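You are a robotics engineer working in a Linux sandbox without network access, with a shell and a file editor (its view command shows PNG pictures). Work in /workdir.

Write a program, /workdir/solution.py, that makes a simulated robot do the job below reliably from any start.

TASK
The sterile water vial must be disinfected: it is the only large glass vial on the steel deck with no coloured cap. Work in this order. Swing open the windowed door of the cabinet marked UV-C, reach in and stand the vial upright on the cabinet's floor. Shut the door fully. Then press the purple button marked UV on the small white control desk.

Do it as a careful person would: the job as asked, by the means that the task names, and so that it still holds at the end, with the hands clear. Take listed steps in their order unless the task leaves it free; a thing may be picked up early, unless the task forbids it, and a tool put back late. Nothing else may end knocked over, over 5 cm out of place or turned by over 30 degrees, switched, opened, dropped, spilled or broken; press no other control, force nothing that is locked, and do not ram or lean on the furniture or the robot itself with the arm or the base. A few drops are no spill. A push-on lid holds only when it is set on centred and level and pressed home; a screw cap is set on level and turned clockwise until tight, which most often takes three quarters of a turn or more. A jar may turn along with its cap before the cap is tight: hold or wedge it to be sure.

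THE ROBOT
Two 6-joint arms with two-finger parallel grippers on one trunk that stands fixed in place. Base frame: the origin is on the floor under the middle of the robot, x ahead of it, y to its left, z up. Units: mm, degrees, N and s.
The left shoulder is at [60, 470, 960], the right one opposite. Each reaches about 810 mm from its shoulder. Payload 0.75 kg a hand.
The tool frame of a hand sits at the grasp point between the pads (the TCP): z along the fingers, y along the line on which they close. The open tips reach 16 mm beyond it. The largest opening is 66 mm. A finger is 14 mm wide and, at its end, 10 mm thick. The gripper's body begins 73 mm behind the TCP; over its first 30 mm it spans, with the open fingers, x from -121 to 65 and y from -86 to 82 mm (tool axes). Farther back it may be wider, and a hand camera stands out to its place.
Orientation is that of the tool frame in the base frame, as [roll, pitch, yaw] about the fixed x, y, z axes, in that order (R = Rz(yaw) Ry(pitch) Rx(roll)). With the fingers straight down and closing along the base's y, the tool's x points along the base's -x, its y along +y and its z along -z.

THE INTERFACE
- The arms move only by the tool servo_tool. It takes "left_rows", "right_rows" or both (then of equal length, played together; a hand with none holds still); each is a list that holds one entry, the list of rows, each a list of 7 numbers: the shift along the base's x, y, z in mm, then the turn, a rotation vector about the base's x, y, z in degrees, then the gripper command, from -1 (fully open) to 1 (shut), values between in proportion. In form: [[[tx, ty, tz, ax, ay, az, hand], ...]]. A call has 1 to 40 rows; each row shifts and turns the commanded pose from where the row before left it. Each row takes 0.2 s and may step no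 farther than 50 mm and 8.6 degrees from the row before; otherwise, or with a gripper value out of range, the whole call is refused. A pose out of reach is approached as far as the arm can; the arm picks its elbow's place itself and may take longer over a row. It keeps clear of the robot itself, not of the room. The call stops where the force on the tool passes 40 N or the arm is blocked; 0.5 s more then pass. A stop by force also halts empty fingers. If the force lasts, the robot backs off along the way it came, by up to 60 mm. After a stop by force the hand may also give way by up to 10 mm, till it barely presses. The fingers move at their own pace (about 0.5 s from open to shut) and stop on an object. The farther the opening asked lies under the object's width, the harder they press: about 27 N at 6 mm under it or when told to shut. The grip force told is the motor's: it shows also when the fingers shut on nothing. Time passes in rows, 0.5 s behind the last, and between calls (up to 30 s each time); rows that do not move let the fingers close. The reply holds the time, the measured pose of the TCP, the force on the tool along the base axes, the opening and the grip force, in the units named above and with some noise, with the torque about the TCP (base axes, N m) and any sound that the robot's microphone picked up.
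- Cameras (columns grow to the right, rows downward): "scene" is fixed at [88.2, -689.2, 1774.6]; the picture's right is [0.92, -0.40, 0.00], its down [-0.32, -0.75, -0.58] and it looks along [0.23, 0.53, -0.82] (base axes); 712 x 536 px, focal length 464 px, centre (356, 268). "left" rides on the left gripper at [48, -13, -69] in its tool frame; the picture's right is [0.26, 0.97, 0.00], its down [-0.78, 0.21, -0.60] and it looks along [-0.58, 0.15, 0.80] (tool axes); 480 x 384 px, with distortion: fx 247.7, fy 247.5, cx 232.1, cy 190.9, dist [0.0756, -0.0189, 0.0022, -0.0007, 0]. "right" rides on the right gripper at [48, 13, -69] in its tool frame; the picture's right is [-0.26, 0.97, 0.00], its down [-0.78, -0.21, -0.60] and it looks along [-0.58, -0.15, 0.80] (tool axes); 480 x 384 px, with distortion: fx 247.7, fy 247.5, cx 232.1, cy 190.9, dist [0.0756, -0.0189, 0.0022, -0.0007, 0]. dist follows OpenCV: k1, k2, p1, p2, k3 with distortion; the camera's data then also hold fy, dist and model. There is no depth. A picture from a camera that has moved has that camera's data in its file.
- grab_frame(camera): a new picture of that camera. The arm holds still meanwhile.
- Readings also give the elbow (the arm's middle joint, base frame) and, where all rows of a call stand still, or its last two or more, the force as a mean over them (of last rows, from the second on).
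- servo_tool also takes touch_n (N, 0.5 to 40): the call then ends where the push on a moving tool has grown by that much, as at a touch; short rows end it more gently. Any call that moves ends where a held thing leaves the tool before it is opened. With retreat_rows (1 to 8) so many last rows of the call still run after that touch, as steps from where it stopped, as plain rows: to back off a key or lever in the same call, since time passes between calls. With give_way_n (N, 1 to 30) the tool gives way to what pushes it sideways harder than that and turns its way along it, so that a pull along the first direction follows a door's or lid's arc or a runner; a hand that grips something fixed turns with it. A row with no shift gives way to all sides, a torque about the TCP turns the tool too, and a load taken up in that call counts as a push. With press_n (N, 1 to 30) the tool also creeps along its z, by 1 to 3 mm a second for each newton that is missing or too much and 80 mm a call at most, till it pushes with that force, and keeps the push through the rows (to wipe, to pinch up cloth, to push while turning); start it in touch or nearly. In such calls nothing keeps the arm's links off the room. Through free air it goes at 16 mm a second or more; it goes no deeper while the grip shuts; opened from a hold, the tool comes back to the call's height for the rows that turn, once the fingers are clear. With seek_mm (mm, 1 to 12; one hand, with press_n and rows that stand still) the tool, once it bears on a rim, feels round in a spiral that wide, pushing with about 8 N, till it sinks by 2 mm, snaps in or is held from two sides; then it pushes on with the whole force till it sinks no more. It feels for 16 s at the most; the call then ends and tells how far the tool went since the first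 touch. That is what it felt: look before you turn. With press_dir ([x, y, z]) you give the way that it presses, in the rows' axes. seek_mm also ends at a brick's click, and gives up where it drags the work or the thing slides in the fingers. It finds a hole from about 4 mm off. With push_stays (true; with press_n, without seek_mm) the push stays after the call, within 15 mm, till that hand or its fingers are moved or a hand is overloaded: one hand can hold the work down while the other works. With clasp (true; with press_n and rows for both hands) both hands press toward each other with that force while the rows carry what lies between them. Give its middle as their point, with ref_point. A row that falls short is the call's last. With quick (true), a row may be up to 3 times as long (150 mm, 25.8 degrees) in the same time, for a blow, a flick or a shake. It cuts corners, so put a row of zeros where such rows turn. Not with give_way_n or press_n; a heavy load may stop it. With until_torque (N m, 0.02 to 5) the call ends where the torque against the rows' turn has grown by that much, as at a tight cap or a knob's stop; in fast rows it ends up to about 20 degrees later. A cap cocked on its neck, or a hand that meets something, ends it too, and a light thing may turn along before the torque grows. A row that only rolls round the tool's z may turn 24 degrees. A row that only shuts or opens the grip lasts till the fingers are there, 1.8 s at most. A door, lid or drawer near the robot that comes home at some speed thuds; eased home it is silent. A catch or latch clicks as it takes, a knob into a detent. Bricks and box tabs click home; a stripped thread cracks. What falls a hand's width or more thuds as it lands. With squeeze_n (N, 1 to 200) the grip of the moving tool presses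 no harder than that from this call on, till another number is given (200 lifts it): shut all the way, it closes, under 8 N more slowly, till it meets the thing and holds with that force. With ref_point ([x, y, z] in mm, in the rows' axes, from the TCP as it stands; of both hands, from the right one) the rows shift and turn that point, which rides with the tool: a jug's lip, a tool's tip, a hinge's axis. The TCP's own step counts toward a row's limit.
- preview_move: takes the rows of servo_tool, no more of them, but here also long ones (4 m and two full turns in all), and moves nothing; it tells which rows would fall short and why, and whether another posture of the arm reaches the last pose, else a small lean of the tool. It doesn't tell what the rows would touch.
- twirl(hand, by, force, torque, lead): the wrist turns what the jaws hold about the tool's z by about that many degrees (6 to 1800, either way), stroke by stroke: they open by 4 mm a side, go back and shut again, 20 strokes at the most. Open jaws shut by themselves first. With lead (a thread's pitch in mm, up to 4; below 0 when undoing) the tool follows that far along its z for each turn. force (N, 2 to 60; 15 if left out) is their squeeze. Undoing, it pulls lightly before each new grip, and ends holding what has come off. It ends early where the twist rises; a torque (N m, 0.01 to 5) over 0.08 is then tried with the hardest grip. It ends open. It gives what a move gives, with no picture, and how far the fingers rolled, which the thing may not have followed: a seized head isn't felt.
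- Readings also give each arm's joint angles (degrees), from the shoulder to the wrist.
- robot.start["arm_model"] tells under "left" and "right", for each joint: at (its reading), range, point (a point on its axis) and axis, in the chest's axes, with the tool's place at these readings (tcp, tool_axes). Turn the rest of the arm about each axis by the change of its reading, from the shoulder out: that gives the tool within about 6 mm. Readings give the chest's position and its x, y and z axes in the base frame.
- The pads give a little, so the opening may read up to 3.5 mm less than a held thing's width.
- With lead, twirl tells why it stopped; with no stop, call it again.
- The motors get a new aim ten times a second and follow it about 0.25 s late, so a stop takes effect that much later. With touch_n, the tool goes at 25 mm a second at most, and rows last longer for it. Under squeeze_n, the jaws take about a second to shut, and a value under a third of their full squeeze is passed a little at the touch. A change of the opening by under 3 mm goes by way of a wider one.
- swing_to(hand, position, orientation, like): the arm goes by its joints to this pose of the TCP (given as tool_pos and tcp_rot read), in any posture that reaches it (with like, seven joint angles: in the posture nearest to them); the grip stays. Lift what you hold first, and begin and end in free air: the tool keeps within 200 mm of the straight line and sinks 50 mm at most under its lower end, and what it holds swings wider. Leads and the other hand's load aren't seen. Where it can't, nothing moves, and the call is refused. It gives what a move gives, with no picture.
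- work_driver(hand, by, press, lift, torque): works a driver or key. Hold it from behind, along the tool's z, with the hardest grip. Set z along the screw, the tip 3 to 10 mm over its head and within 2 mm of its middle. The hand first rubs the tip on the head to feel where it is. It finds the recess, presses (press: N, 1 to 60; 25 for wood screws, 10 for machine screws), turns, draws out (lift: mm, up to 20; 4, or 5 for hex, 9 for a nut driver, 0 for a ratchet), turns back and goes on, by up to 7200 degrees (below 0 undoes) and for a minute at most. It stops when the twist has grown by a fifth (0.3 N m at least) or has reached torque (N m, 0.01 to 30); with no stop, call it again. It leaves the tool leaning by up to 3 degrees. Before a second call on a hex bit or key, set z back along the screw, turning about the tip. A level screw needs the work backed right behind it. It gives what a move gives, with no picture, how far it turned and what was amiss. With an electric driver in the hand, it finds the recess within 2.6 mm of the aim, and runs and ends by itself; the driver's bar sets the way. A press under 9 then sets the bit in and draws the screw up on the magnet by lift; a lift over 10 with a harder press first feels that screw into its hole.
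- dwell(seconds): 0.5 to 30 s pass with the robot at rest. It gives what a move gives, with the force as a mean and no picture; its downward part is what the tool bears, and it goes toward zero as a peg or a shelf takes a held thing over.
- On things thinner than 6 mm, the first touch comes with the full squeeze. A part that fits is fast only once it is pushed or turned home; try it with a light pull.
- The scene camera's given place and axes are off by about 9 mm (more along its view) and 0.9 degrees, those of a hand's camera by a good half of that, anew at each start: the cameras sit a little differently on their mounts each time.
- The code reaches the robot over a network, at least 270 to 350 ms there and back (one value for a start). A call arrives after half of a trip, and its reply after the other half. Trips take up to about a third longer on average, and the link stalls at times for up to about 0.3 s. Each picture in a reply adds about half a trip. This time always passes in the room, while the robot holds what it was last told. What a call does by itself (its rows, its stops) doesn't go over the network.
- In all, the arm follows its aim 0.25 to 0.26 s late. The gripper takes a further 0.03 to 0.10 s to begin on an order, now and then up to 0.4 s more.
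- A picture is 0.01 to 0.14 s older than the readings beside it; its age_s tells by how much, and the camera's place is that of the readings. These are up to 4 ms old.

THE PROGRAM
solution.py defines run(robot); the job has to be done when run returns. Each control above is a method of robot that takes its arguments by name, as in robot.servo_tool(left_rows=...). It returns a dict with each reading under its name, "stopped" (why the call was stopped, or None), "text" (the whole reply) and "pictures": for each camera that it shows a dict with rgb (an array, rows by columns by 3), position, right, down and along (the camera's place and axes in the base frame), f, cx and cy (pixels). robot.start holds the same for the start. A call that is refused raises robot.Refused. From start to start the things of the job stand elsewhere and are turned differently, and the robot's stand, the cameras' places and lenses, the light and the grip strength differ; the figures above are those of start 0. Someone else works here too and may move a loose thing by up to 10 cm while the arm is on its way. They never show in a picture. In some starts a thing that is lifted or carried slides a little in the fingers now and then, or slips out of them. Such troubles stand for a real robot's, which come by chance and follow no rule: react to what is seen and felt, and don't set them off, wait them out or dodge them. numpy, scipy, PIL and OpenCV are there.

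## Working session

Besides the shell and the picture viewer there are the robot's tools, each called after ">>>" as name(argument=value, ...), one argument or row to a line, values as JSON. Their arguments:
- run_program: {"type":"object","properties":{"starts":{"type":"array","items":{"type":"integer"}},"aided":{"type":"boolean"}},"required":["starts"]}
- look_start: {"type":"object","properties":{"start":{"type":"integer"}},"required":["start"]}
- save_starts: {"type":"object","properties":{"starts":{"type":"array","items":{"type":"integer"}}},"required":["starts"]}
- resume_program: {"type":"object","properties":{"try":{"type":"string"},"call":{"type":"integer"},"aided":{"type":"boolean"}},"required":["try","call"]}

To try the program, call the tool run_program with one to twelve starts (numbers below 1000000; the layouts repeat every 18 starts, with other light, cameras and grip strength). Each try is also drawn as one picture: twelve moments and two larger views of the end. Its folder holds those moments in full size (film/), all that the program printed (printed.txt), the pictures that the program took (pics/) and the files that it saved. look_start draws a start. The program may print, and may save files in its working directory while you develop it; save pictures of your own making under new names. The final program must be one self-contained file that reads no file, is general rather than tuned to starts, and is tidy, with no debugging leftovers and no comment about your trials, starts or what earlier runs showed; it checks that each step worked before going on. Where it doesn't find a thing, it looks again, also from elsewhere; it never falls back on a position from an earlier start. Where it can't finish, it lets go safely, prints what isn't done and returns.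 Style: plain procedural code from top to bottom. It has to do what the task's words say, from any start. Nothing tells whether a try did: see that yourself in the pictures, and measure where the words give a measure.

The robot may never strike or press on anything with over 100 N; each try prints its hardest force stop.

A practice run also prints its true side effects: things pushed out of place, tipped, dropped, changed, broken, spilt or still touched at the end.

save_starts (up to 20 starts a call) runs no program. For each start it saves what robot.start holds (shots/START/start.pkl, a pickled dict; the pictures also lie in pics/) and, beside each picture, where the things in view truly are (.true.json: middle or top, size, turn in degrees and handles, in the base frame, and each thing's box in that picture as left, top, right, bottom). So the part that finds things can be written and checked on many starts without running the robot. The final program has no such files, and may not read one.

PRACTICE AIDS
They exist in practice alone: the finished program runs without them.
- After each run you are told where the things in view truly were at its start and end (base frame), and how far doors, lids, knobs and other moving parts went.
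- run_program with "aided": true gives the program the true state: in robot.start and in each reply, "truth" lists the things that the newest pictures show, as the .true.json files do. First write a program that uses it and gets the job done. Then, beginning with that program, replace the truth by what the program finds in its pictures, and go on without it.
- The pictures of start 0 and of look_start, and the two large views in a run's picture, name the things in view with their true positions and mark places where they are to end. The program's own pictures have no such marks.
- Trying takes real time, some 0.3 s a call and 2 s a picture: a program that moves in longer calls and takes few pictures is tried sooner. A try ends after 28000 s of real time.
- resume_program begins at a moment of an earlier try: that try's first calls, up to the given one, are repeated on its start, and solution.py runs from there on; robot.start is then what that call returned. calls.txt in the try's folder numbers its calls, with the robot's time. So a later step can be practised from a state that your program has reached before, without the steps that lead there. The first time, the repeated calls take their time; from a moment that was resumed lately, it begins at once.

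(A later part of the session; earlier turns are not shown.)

>>> run_program(
  starts=[5,7,8,10,11,15],
  aided=true,
)

```text
start 5: the program ran to its end; ended at 203 s after 108 calls; force stops 0; side effects: none; picture: runs/017_start5/film.png
truly, at the start (base frame, mm): ultraviolet cabinet door middle [500.0, -35.0, 930.0], turned to 0.0 degrees (shut 0.0, open 120.0); sterile water vial middle [337.0, 431.0, 833.0], turned -79.0 degrees; ultraviolet start button middle [511.0, 236.0, 822.0], slid to -0.0 (shut 0.0, open 4.0); label print button middle [511.0, 196.0, 822.0], slid to -0.0 (shut 0.0, open 4.0); carousel index button middle [511.0, 277.0, 822.0], slid to -0.0 (shut 0.0, open 4.0); right mixer button middle [511.0, 318.0, 822.0], slid to -0.0 (shut 0.0, open 4.0); left mixer button middle [511.0, 359.0, 822.0], slid to -0.0 (shut 0.0, open 4.0); mix time dial middle [573.0, 260.0, 828.0], turned to -60.0 degrees (shut -60.0, open 60.0); cell power switch middle [583.0, 350.0, 838.0], turned to 22.0 degrees (shut -22.0, open 22.0); spray bottle trigger middle [695.0, 260.0, 960.0], turned to -0.0 degrees (shut 0.0, open 20.0); flip cap middle [553.0, 482.0, 893.0], turned -96.0 degrees
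truly, at the end (base frame, mm): ultraviolet cabinet door middle [500.0, -35.0, 930.0], turned to -0.0 degrees (shut 0.0, open 120.0); ultraviolet start button middle [511.0, 236.0, 822.0], slid to -0.0 (shut 0.0, open 4.0); carousel index button middle [511.0, 277.0, 822.0], slid to -0.0 (shut 0.0, open 4.0); label print button middle [511.0, 196.0, 822.0], slid to -0.0 (shut 0.0, open 4.0); right mixer button middle [511.0, 318.0, 822.0], slid to -0.0 (shut 0.0, open 4.0); left mixer button middle [511.0, 359.0, 822.0], slid to -0.0 (shut 0.0, open 4.0); mix time dial middle [573.0, 260.0, 828.0], turned to -60.0 degrees (shut -60.0, open 60.0); cell power switch middle [583.0, 350.0, 838.0], turned to 22.0 degrees (shut -22.0, open 22.0); flip cap middle [553.0, 482.0, 893.0], turned -96.0 degrees; spray bottle trigger middle [695.0, 260.0, 960.0], turned to -0.0 degrees (shut 0.0, open 20.0); large meropenem vial middle [553.0, 482.0, 837.0], turned -96.0 degrees
truly, parts that move: ultraviolet cabinet door turns from 0 (shut) to 120 (open) degrees: 0 at the start, 0 to 81.2 on the way, -0 at the end; ultraviolet start button slides from 0 (shut) to 4 (open) mm: -0 at the start, -0 to 4 on the way, -0 at the end; label print button slides from 0 (shut) to 4 (open) mm: -0 at the start, -0 to -0 on the way, -0 at the end; carousel index button slides from 0 (shut) to 4 (open) mm: -0 at the start, -0 to -0 on the way, -0 at the end; right mixer button slides from 0 (shut) to 4 (open) mm: -0 at the start, -0 to -0 on the way, -0 at the end; left mixer button slides from 0 (shut) to 4 (open) mm: -0 at the start, -0 to -0 on the way, -0 at the end; mix time dial turns from -60 (shut) to 60 (open) degrees: -60 at the start, -60 to -60 on the way, -60 at the end; cell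 power switch turns from -22 (shut) to 22 (open) degrees: 22 at the start, 22 to 22 on the way, 22 at the end
The vial stands in the cabinet, the door is shut and the UV lamps are on.

start 7: the program ran to its end; ended at 190 s after 102 calls; force stops 2, the hardest at 40 N; side effects: none; picture: runs/017_start7/film.png
truly, at the start (base frame, mm): ultraviolet cabinet door middle [500.0, -35.0, 930.0], turned to 0.0 degrees (shut 0.0, open 120.0); sterile water vial middle [418.0, 237.0, 833.0], turned 99.0 degrees; ultraviolet start button middle [511.0, 237.0, 822.0], slid to -0.0 (shut 0.0, open 4.0); carousel index button middle [511.0, 277.0, 822.0], slid to -0.0 (shut 0.0, open 4.0); right mixer button middle [511.0, 318.0, 822.0], slid to -0.0 (shut 0.0, open 4.0); label print button middle [511.0, 196.0, 822.0], slid to -0.0 (shut 0.0, open 4.0); left mixer button middle [511.0, 359.0, 822.0], slid to -0.0 (shut 0.0, open 4.0); mix time dial middle [573.0, 260.0, 828.0], turned to -60.0 degrees (shut -60.0, open 60.0); cell power switch middle [583.0, 350.0, 838.0], turned to 22.0 degrees (shut -22.0, open 22.0); flip cap middle [553.0, 482.0, 893.0], turned -96.0 degrees; spray bottle trigger middle [695.0, 260.0, 960.0], turned to -0.0 degrees (shut 0.0, open 20.0); large meropenem vial middle [553.0, 482.0, 837.0], turned -96.0 degrees; spray bottle middle [700.0, 230.0, 892.0], turned -80.0 degrees; flip cap middle [564.0, 550.0, 893.0], turned -111.0 degrees; large ampicillin vial middle [564.0, 550.0, 837.0], turned -111.0 degrees; steel vial tray middle [550.0, 550.0, 789.0], turned -89.0 degrees
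truly, at the end (base frame, mm): ultraviolet cabinet door middle [500.0, -35.0, 930.0], turned to -0.0 degrees (shut 0.0, open 120.0); ultraviolet start button middle [511.0, 237.0, 822.0], slid to -0.0 (shut 0.0, open 4.0); carousel index button middle [511.0, 277.0, 822.0], slid to -0.0 (shut 0.0, open 4.0); label print button middle [511.0, 196.0, 822.0], slid to -0.0 (shut 0.0, open 4.0); right mixer button middle [511.0, 318.0, 822.0], slid to -0.0 (shut 0.0, open 4.0); left mixer button middle [511.0, 359.0, 822.0], slid to -0.0 (shut 0.0, open 4.0); mix time dial middle [573.0, 260.0, 828.0], turned to -60.0 degrees (shut -60.0, open 60.0); cell power switch middle [583.0, 350.0, 838.0], turned to 22.0 degrees (shut -22.0, open 22.0); flip cap middle [553.0, 482.0, 893.0], turned -96.0 degrees; spray bottle trigger middle [695.0, 260.0, 960.0], turned to -0.0 degrees (shut 0.0, open 20.0); large meropenem vial middle [553.0, 482.0, 837.0], turned -96.0 degrees
truly, parts that move: ultraviolet cabinet door turns from 0 (shut) to 120 (open) degrees: 0 at the start, 0 to 79.6 on the way, -0 at the end; ultraviolet start button slides from 0 (shut) to 4 (open) mm: -0 at the start, -0 to 2.6 on the way, -0 at the end; carousel index button slides from 0 (shut) to 4 (open) mm: -0 at the start, -0 to -0 on the way, -0 at the end; right mixer button slides from 0 (shut) to 4 (open) mm: -0 at the start, -0 to -0 on the way, -0 at the end; label print button slides from 0 (shut) to 4 (open) mm: -0 at the start, -0 to -0 on the way, -0 at the end; left mixer button slides from 0 (shut) to 4 (open) mm: -0 at the start, -0 to -0 on the way, -0 at the end; mix time dial turns from -60 (shut) to 60 (open) degrees: -60 at the start, -60 to -60 on the way, -60 at the end; cell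 power switch turns from -22 (shut) to 22 (open) degrees: 22 at the start, 22 to 22 on the way, 22 at the end
The vial stands in the cabinet, the door is shut and the UV lamps are on.

start 8: the program ran to its end; ended at 196 s after 100 calls; force stops 0; side effects: none; picture: runs/017_start8/film.png
truly, at the start (base frame, mm): ultraviolet cabinet door middle [500.0, -35.0, 930.0], turned to 0.0 degrees (shut 0.0, open 120.0); sterile water vial middle [297.0, 225.0, 833.0], turned 67.0 degrees; ultraviolet start button middle [511.0, 236.0, 822.0], slid to -0.0 (shut 0.0, open 4.0); label print button middle [511.0, 196.0, 822.0], slid to -0.0 (shut 0.0, open 4.0); carousel index button middle [511.0, 277.0, 822.0], slid to -0.0 (shut 0.0, open 4.0); right mixer button middle [511.0, 318.0, 822.0], slid to -0.0 (shut 0.0, open 4.0); left mixer button middle [511.0, 359.0, 822.0], slid to -0.0 (shut 0.0, open 4.0); mix time dial middle [573.0, 260.0, 828.0], turned to -60.0 degrees (shut -60.0, open 60.0); cell power switch middle [583.0, 350.0, 838.0], turned to 22.0 degrees (shut -22.0, open 22.0)
truly, at the end (base frame, mm): ultraviolet cabinet door middle [500.0, -35.0, 930.0], turned to -0.0 degrees (shut 0.0, open 120.0); ultraviolet start button middle [511.0, 236.0, 822.0], slid to -0.0 (shut 0.0, open 4.0); carousel index button middle [511.0, 277.0, 822.0], slid to -0.0 (shut 0.0, open 4.0); label print button middle [511.0, 196.0, 822.0], slid to -0.0 (shut 0.0, open 4.0); right mixer button middle [511.0, 318.0, 822.0], slid to -0.0 (shut 0.0, open 4.0); left mixer button middle [511.0, 359.0, 822.0], slid to -0.0 (shut 0.0, open 4.0); mix time dial middle [573.0, 260.0, 828.0], turned to -60.0 degrees (shut -60.0, open 60.0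); cell power switch middle [583.0, 350.0, 838.0], turned to 22.0 degrees (shut -22.0, open 22.0); flip cap middle [553.0, 482.0, 893.0], turned -96.0 degrees; spray bottle trigger middle [695.0, 260.0, 960.0], turned to -0.0 degrees (shut 0.0, open 20.0); large meropenem vial middle [553.0, 482.0, 837.0], turned -96.0 degrees; flip cap middle [564.0, 550.0, 893.0], turned -111.0 degrees
truly, parts that move: ultraviolet cabinet door turns from 0 (shut) to 120 (open) degrees: 0 at the start, 0 to 79.8 on the way, -0 at the end; ultraviolet start button slides from 0 (shut) to 4 (open) mm: -0 at the start, -0 to 2.6 on the way, -0 at the end; label print button slides from 0 (shut) to 4 (open) mm: -0 at the start, -0 to -0 on the way, -0 at the end; carousel index button slides from 0 (shut) to 4 (open) mm: -0 at the start, -0 to -0 on the way, -0 at the end; right mixer button slides from 0 (shut) to 4 (open) mm: -0 at the start, -0 to -0 on the way, -0 at the end; left mixer button slides from 0 (shut) to 4 (open) mm: -0 at the start, -0 to -0 on the way, -0 at the end; mix time dial turns from -60 (shut) to 60 (open) degrees: -60 at the start, -60 to -60 on the way, -60 at the end; cell power switch turns from -22 (shut) to 22 (open) degrees: 22 at the start, 22 to 22 on the way, 22 at the end
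The vial stands in the cabinet, the door is shut and the UV lamps are on.

start 10: the program ran to its end; ended at 198 s after 100 calls; force stops 2, the hardest at 40 N; side effects: none; picture: runs/017_start10/film.png
truly, at the start (base frame, mm): ultraviolet cabinet door middle [500.0, -35.0, 930.0], turned to 0.0 degrees (shut 0.0, open 120.0); sterile water vial middle [301.0, 167.0, 833.0], turned -48.0 degrees; ultraviolet start button middle [511.0, 236.0, 822.0], slid to -0.0 (shut 0.0, open 4.0); label print button middle [511.0, 196.0, 822.0], slid to -0.0 (shut 0.0, open 4.0); carousel index button middle [511.0, 277.0, 822.0], slid to -0.0 (shut 0.0, open 4.0); right mixer button middle [511.0, 318.0, 822.0], slid to -0.0 (shut 0.0, open 4.0); mix time dial middle [573.0, 260.0, 828.0], turned to -60.0 degrees (shut -60.0, open 60.0); left mixer button middle [511.0, 359.0, 822.0], slid to -0.0 (shut 0.0, open 4.0); cell power switch middle [583.0, 350.0, 838.0], turned to 22.0 degrees (shut -22.0, open 22.0); spray bottle trigger middle [695.0, 260.0, 960.0], turned to -0.0 degrees (shut 0.0, open 20.0); flip cap middle [553.0, 482.0, 893.0], turned -96.0 degrees; spray bottle middle [700.0, 230.0, 892.0], turned -80.0 degrees
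truly, at the end (base frame, mm): ultraviolet cabinet door middle [500.0, -35.0, 930.0], turned to -0.0 degrees (shut 0.0, open 120.0); ultraviolet start button middle [511.0, 236.0, 822.0], slid to -0.0 (shut 0.0, open 4.0); carousel index button middle [511.0, 277.0, 822.0], slid to -0.0 (shut 0.0, open 4.0); label print button middle [511.0, 196.0, 822.0], slid to -0.0 (shut 0.0, open 4.0); right mixer button middle [511.0, 318.0, 822.0], slid to -0.0 (shut 0.0, open 4.0); left mixer button middle [511.0, 359.0, 822.0], slid to -0.0 (shut 0.0, open 4.0); mix time dial middle [573.0, 260.0, 828.0], turned to -60.0 degrees (shut -60.0, open 60.0); cell power switch middle [583.0, 350.0, 838.0], turned to 22.0 degrees (shut -22.0, open 22.0); flip cap middle [553.0, 482.0, 893.0], turned -96.0 degrees; spray bottle trigger middle [695.0, 260.0, 960.0], turned to -0.0 degrees (shut 0.0, open 20.0); large meropenem vial middle [553.0, 482.0, 837.0], turned -96.0 degrees; flip cap middle [564.0, 550.0, 893.0], turned -111.0 degrees
truly, parts that move: ultraviolet cabinet door turns from 0 (shut) to 120 (open) degrees: 0 at the start, 0 to 80.4 on the way, -0 at the end; ultraviolet start button slides from 0 (shut) to 4 (open) mm: -0 at the start, -0 to 2.8 on the way, -0 at the end; label print button slides from 0 (shut) to 4 (open) mm: -0 at the start, -0 to -0 on the way, -0 at the end; carousel index button slides from 0 (shut) to 4 (open) mm: -0 at the start, -0 to -0 on the way, -0 at the end; right mixer button slides from 0 (shut) to 4 (open) mm: -0 at the start, -0 to -0 on the way, -0 at the end; mix time dial turns from -60 (shut) to 60 (open) degrees: -60 at the start, -60 to -60 on the way, -60 at the end; left mixer button slides from 0 (shut) to 4 (open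) mm: -0 at the start, -0 to -0 on the way, -0 at the end; cell power switch turns from -22 (shut) to 22 (open) degrees: 22 at the start, 22 to 22 on the way, 22 at the end
The vial stands in the cabinet, the door is shut and the UV lamps are on.

start 11: the program ran to its end; ended at 211 s after 110 calls; force stops 0; side effects: none; picture: runs/017_start11/film.png
truly, at the start (base frame, mm): ultraviolet cabinet door middle [550.0, -85.0, 930.0], turned to 0.0 degrees (shut 0.0, open 120.0); sterile water vial middle [347.0, 162.0, 833.0], turned -103.0 degrees; ultraviolet start button middle [561.0, 187.0, 822.0], slid to -0.0 (shut 0.0, open 4.0); label print button middle [561.0, 146.0, 822.0], slid to -0.0 (shut 0.0, open 4.0); carousel index button middle [561.0, 227.0, 822.0], slid to -0.0 (shut 0.0, open 4.0); right mixer button middle [561.0, 268.0, 822.0], slid to -0.0 (shut 0.0, open 4.0); left mixer button middle [561.0, 309.0, 822.0], slid to -0.0 (shut 0.0, open 4.0); mix time dial middle [623.0, 210.0, 828.0], turned to -60.0 degrees (shut -60.0, open 60.0); cell power switch middle [633.0, 300.0, 838.0], turned to 22.0 degrees (shut -22.0, open 22.0); spray bottle trigger middle [745.0, 210.0, 960.0], turned to -0.0 degrees (shut 0.0, open 20.0)
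truly, at the end (base frame, mm): ultraviolet cabinet door middle [550.0, -85.0, 930.0], turned to -0.0 degrees (shut 0.0, open 120.0); ultraviolet start button middle [561.0, 187.0, 822.0], slid to -0.0 (shut 0.0, open 4.0); carousel index button middle [561.0, 227.0, 822.0], slid to -0.0 (shut 0.0, open 4.0); label print button middle [561.0, 146.0, 822.0], slid to -0.0 (shut 0.0, open 4.0); right mixer button middle [561.0, 268.0, 822.0], slid to -0.0 (shut 0.0, open 4.0); left mixer button middle [561.0, 309.0, 822.0], slid to -0.0 (shut 0.0, open 4.0); mix time dial middle [623.0, 210.0, 828.0], turned to -60.0 degrees (shut -60.0, open 60.0); cell power switch middle [633.0, 300.0, 838.0], turned to 22.0 degrees (shut -22.0, open 22.0); flip cap middle [603.0, 432.0, 893.0], turned -96.0 degrees; spray bottle trigger middle [745.0, 210.0, 960.0], turned to -0.0 degrees (shut 0.0, open 20.0); large meropenem vial middle [603.0, 432.0, 837.0], turned -96.0 degrees
truly, parts that move: ultraviolet cabinet door turns from 0 (shut) to 120 (open) degrees: 0 at the start, 0 to 80.6 on the way, -0 at the end; ultraviolet start button slides from 0 (shut) to 4 (open) mm: -0 at the start, -0 to 4 on the way, -0 at the end; label print button slides from 0 (shut) to 4 (open) mm: -0 at the start, -0 to -0 on the way, -0 at the end; carousel index button slides from 0 (shut) to 4 (open) mm: -0 at the start, -0 to -0 on the way, -0 at the end; right mixer button slides from 0 (shut) to 4 (open) mm: -0 at the start, -0 to -0 on the way, -0 at the end; left mixer button slides from 0 (shut) to 4 (open) mm: -0 at the start, -0 to -0 on the way, -0 at the end; mix time dial turns from -60 (shut) to 60 (open) degrees: -60 at the start, -60 to -60 on the way, -60 at the end; cell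 power switch turns from -22 (shut) to 22 (open) degrees: 22 at the start, 22 to 22 on the way, 22 at the end
The vial stands in the cabinet, the door is shut and the UV lamps are on.

start 15: the program ran to its end; ended at 210 s after 108 calls; force stops 0; side effects: none; picture: runs/017_start15/film.png
truly, at the start (base frame, mm): ultraviolet cabinet door middle [550.0, -85.0, 930.0], turned to 0.0 degrees (shut 0.0, open 120.0); sterile water vial middle [327.0, 169.0, 833.0], turned 2.0 degrees; ultraviolet start button middle [561.0, 187.0, 822.0], slid to -0.0 (shut 0.0, open 4.0); label print button middle [561.0, 146.0, 822.0], slid to -0.0 (shut 0.0, open 4.0); carousel index button middle [561.0, 227.0, 822.0], slid to -0.0 (shut 0.0, open 4.0); right mixer button middle [561.0, 268.0, 822.0], slid to -0.0 (shut 0.0, open 4.0); left mixer button middle [561.0, 309.0, 822.0], slid to -0.0 (shut 0.0, open 4.0); mix time dial middle [623.0, 210.0, 828.0], turned to -60.0 degrees (shut -60.0, open 60.0); cell power switch middle [633.0, 300.0, 838.0], turned to 22.0 degrees (shut -22.0, open 22.0); flip cap middle [603.0, 432.0, 893.0], turned -96.0 degrees
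truly, at the end (base frame, mm): ultraviolet cabinet door middle [550.0, -85.0, 930.0], turned to 0.0 degrees (shut 0.0, open 120.0); ultraviolet start button middle [561.0, 187.0, 822.0], slid to -0.0 (shut 0.0, open 4.0); carousel index button middle [561.0, 227.0, 822.0], slid to -0.0 (shut 0.0, open 4.0); label print button middle [561.0, 146.0, 822.0], slid to -0.0 (shut 0.0, open 4.0); right mixer button middle [561.0, 268.0, 822.0], slid to -0.0 (shut 0.0, open 4.0); left mixer button middle [561.0, 309.0, 822.0], slid to -0.0 (shut 0.0, open 4.0); mix time dial middle [623.0, 210.0, 828.0], turned to -60.0 degrees (shut -60.0, open 60.0); cell power switch middle [633.0, 300.0, 838.0], turned to 22.0 degrees (shut -22.0, open 22.0); flip cap middle [603.0, 432.0, 893.0], turned -96.0 degrees; spray bottle trigger middle [745.0, 210.0, 960.0], turned to -0.0 degrees (shut 0.0, open 20.0); large meropenem vial middle [603.0, 432.0, 837.0], turned -96.0 degrees
truly, parts that move: ultraviolet cabinet door turns from 0 (shut) to 120 (open) degrees: 0 at the start, 0 to 80.7 on the way, 0 at the end; ultraviolet start button slides from 0 (shut) to 4 (open) mm: -0 at the start, -0 to 3 on the way, -0 at the end; label print button slides from 0 (shut) to 4 (open) mm: -0 at the start, -0 to -0 on the way, -0 at the end; carousel index button slides from 0 (shut) to 4 (open) mm: -0 at the start, -0 to -0 on the way, -0 at the end; right mixer button slides from 0 (shut) to 4 (open) mm: -0 at the start, -0 to -0 on the way, -0 at the end; left mixer button slides from 0 (shut) to 4 (open) mm: -0 at the start, -0 to -0 on the way, -0 at the end; mix time dial turns from -60 (shut) to 60 (open) degrees: -60 at the start, -60 to -60 on the way, -60 at the end; cell power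 switch turns from -22 (shut) to 22 (open) degrees: 22 at the start, 22 to 22 on the way, 22 at the end
The vial stands in the cabinet, the door is shut and the UV lamps are on.
```

```bash
cd /workdir/dev; cat > p.sh <<'E'
#!/bin/bash
for D in "$@"; do echo == $D; grep -E '^  >|[Ss]top|heard|slip|left the|force' $D/out.txt | grep -v cap_is_bare | sed 's/  */ /g; s/\[ /[/g; s/ \]/]/g; s/\. / /g; s/\.\]/]/g; s/ q \[.*lag \[[^]]*\]//; s/ tilt 0//; s/^ > //; s/vial_//; s/ TRUE /=/; s/ 780\]/]/g; s/.*heard: click/click/; s/stand_vial_inside<//' | cut -c1-230 | tr '\n' ';'; echo; done
E
./p.sh ../runs/017*
```

```text
== ../runs/017_start10
on_deck [-192.4 350.8] 0.53=[-193 352];on_deck [-192.8 352.8] 0.61=[-193 352];31 60 open_door<swing_door<glide r [-265.1 33.7 937.5] [94.7 11.1 0.5] F [-1 -4 2] w 9.8 28.1 stopped in row 26 (right hand): the force on the tool passed its limit at 40 N (the readin;on_deck [-192 350.8] 0.52=[-193 352];on_deck [-192.4 353.2] 0.61=[-193 352];plan_grasp -75 20;near [-192.4 356.2 783] 0.48=[-193 352];near [-191.9 355.7 781.2] 0.57=[-193 352];near [-191 354.1 780.8] 0.47=[-193 352];near [-192.1 355.6 777.2] 0.49=[-193 352];in_hand [8.7 56.2 19.2] 0.49=[-193 351 793];in_hand [8.4 56.2 18.8] 0.55=[-41 184 824];in_hand [8.1 55.9 18.4] 0.51=[65 166 822];near [88.6 163.7 810] 0.48=[90 163 810];click;see_door_angle -0.0;window_glow 1.05;click;window_glow 2.17;
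== ../runs/017_start11
on_deck [-196.4 397.6] 0.58=[-197 397];on_deck [-195.6 397.2] 0.61=[-197 397];on_deck [-196.4 397.6] 0.57=[-197 397];on_deck [-195.2 398] 0.61=[-197 397];plan_grasp -60 20;near [-199.1 402.8 785.8] 0.55=[-197 397];near [-200 406 783] 0.52=[-197 397];near [-198.5 403.6 779] 0.43=[-197 397];near [-197.7 402.1 778.4] 0.35=[-197 397];in_hand [10.8 55 19.2] 0.39=[-198 396 790] tilt 1;in_hand [9.9 54.7 18] 0.47=[-39 217 826];in_hand [4.2 58.6 16] 0.53=[35 203 824];near [59.7 197.2 811.2] 0.48=[61 197 810];near [88.9 190.1 812.6] 0.52=[85 192 810];click;see_door_angle -0.0;window_glow 1.01;click;window_glow 2.09;
== ../runs/017_start15
on_deck [-216.8 405.2] 0.65=[-217 404];on_deck [-216.4 404] 0.55=[-217 404];on_deck [-217.2 405.6] 0.64=[-217 404];on_deck [-217.2 404] 0.47=[-217 404];plan_grasp -70 20;near [-217.2 411.2 783.8] 0.5=[-217 404];near [-218.5 410.7 780.6] 0.55=[-217 404];near [-218.9 409.4 777.8] 0.44=[-217 404];near [-218.4 407.4 777.4] 0.44=[-217 404];in_hand [12 55 18.8] 0.43=[-219 403 792];in_hand [9 56.8 17.6] 0.49=[-38 216 825] tilt 1;in_hand [9.3 56.8 18.4] 0.51=[41 202 825] tilt 1;near [65.2 198.9 808.2] 0.43=[66 197 810];click;see_door_angle -0.0;window_glow 1.0;click;window_glow 2.04;
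== ../runs/017_start5
on_deck [-156.8 615.2] 0.52=[-157 616];on_deck [-154 614.4] 0.51=[-157 616];on_deck [-156.8 615.6] 0.53=[-157 616];on_deck [-154 614.8] 0.56=[-157 616];plan_grasp 45 20;near [-160.3 613.9 785] 0.53=[-157 616];near [-153.9 623.9 784.2] 0.43=[-157 616];near [-158.5 616.4 782.6] 0.45=[-157 616];near [-157 618.8 783.2] 0.41=[-157 616];in_hand [7.8 56.8 19.2] 0.46=[-157 618 796] tilt 1;in_hand [7.8 57.1 19.6] 0.49=[-42 184 826];in_hand [7.8 56.8 19.2] 0.51=[61 167 825] tilt 1;near [82.6 163.7 808] 0.4=[88 162 810];click;see_door_angle -0.0;window_glow 1.08;click;window_glow 2.34;
== ../runs/017_start7
on_deck [-76.8 422] 0.53=[-76 422];on_deck [-76.8 421.6] 0.54=[-76 422];33 62 open_door<swing_door<glide r [-261.5 40.5 942.6] [92.8 10.2 1] F [0 -3 -1] w 10.1 23.0 stopped in row 26 (right hand): the force on the tool passed its limit at 40 N (the readin;on_deck [-76.4 422] 0.54=[-76 422];on_deck [-76.8 422.8] 0.55=[-76 422];plan_grasp 0 20;near [-75.9 422.2 780.6] 0.43=[-76 422];near [-70.8 423.1 782.4] 0.37=[-76 422];near [-82.6 421.9 777] 0.47=[-76 422];near [-80.8 421.9 776.6] 0.49=[-76 422];in_hand [5.7 59.5 19.2] 0.42=[-76 423 791] tilt 1;in_hand [8.1 57.1 18.4] 0.5=[-43 185 823] tilt 1;in_hand [9.9 56.2 18.8] 0.51=[64 168 821] tilt 1;near [86.2 162.1 809.8] 0.45=[88 162 810];click;see_door_angle 0.2;window_glow 0.99;click;window_glow 1.94;
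== ../runs/017_start8
on_deck [-196 411.2] 0.69=[-197 410];on_deck [-195.6 410.8] 0.64=[-197 410];on_deck [-196 410.8] 0.7=[-197 410];on_deck [-195.6 410.8] 0.63=[-197 410];plan_grasp -75 20;near [-194.7 410.8 781.6] 0.51=[-197 410];near [-194.7 412.5 782.8] 0.59=[-197 410];near [-194.5 411.5 781.2] 0.48=[-197 410];near [-194.8 410.9 781.2] 0.47=[-197 410];in_hand [3.6 58 18] 0.48=[-194 409 792];in_hand [4.2 58.6 18] 0.54=[-45 182 824] tilt 1;in_hand [3.9 58.3 16.4] 0.55=[60 168 823] tilt 1;near [84.2 164 809.4] 0.49=[85 163 810];click;see_door_angle -0.0;window_glow 1.0;click;window_glow 2.14;
```

```bash
cd /workdir; ls; ls dev dev/src; wc -l dev/src/*.py; cat dev/mk.sh; cat dev/p.sh dev/o.sh; ls runs | tail -20
```

```text
__pycache__
dev
pics
runs
shots
solution.py
start0
dev:
L.py
ba.py
base0.py
cal.pkl
cal2.pkl
cams.pkl
e1.py
e2.py
e3.py
e4.py
e5.py
e6.py
e7.py
e8.py
e9.py
fing1.py
fing2.py
fing3.py
fr.py
fr2.py
geo1.py
geo2.py
jo.py
kin.py
kin0.py
loc1.py
loc2.py
mk.sh
mk0.sh
mont.py
o.sh
ov.py
p.sh
rd.py
src
t1.py
t2.py
t3.py
u1.py
u2.py
u3.py
u4.py
util.py
v0.py
v1.py
v2.py
v3.py
v4.py
v5.py
v6.py
v7.py
v8.py
v9.py
vdata.py
vis0.py
vis1.py

dev/src:
a_arm.py
b_see.py
bb_vial.py
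c_plan.py
d_job.py
  239 dev/src/a_arm.py
  366 dev/src/b_see.py
  149 dev/src/bb_vial.py
  144 dev/src/c_plan.py
  355 dev/src/d_job.py
 1253 total
#!/bin/bash
# mk.sh [test.py] : solution + overlay (+ test main)
cd /workdir/dev; cat src/*.py ov.py $1 > ../solution.py; python -m py_compile ../solution.py
#!/bin/bash
for D in "$@"; do echo == $D; grep -E '^  >|[Ss]top|heard|slip|left the|force' $D/out.txt | grep -v cap_is_bare | sed 's/  */ /g; s/\[ /[/g; s/ \]/]/g; s/\. / /g; s/\.\]/]/g; s/ q \[.*lag \[[^]]*\]//; s/ tilt 0//; s/^ > //; s/vial_//; s/ TRUE /=/; s/ 780\]/]/g; s/.*heard: click/click/; s/stand_vial_inside<//' | cut -c1-230 | tr '\n' ';'; echo; done
#!/bin/bash
# o.sh dir [from] : all ; p.sh dir : perception only
D=${1:-$(ls -d /workdir/runs/* | tail -1)}; cut -c1-260 $D/out.txt | sed 's/<glide<follow//; s/<go<glide//; s/  */ /g; s/\[ /[/g' | grep -v '^[0-9]* grab_frame' | tail -n +${2:-1}
008_start4
009_start6
010_start13
011_start13
012_start0
012_start1
012_start14
012_start16
013_start3
013_start5
014_start3
014_start5
015_start5
016_start5
017_start10
017_start11
017_start15
017_start5
017_start7
017_start8
```

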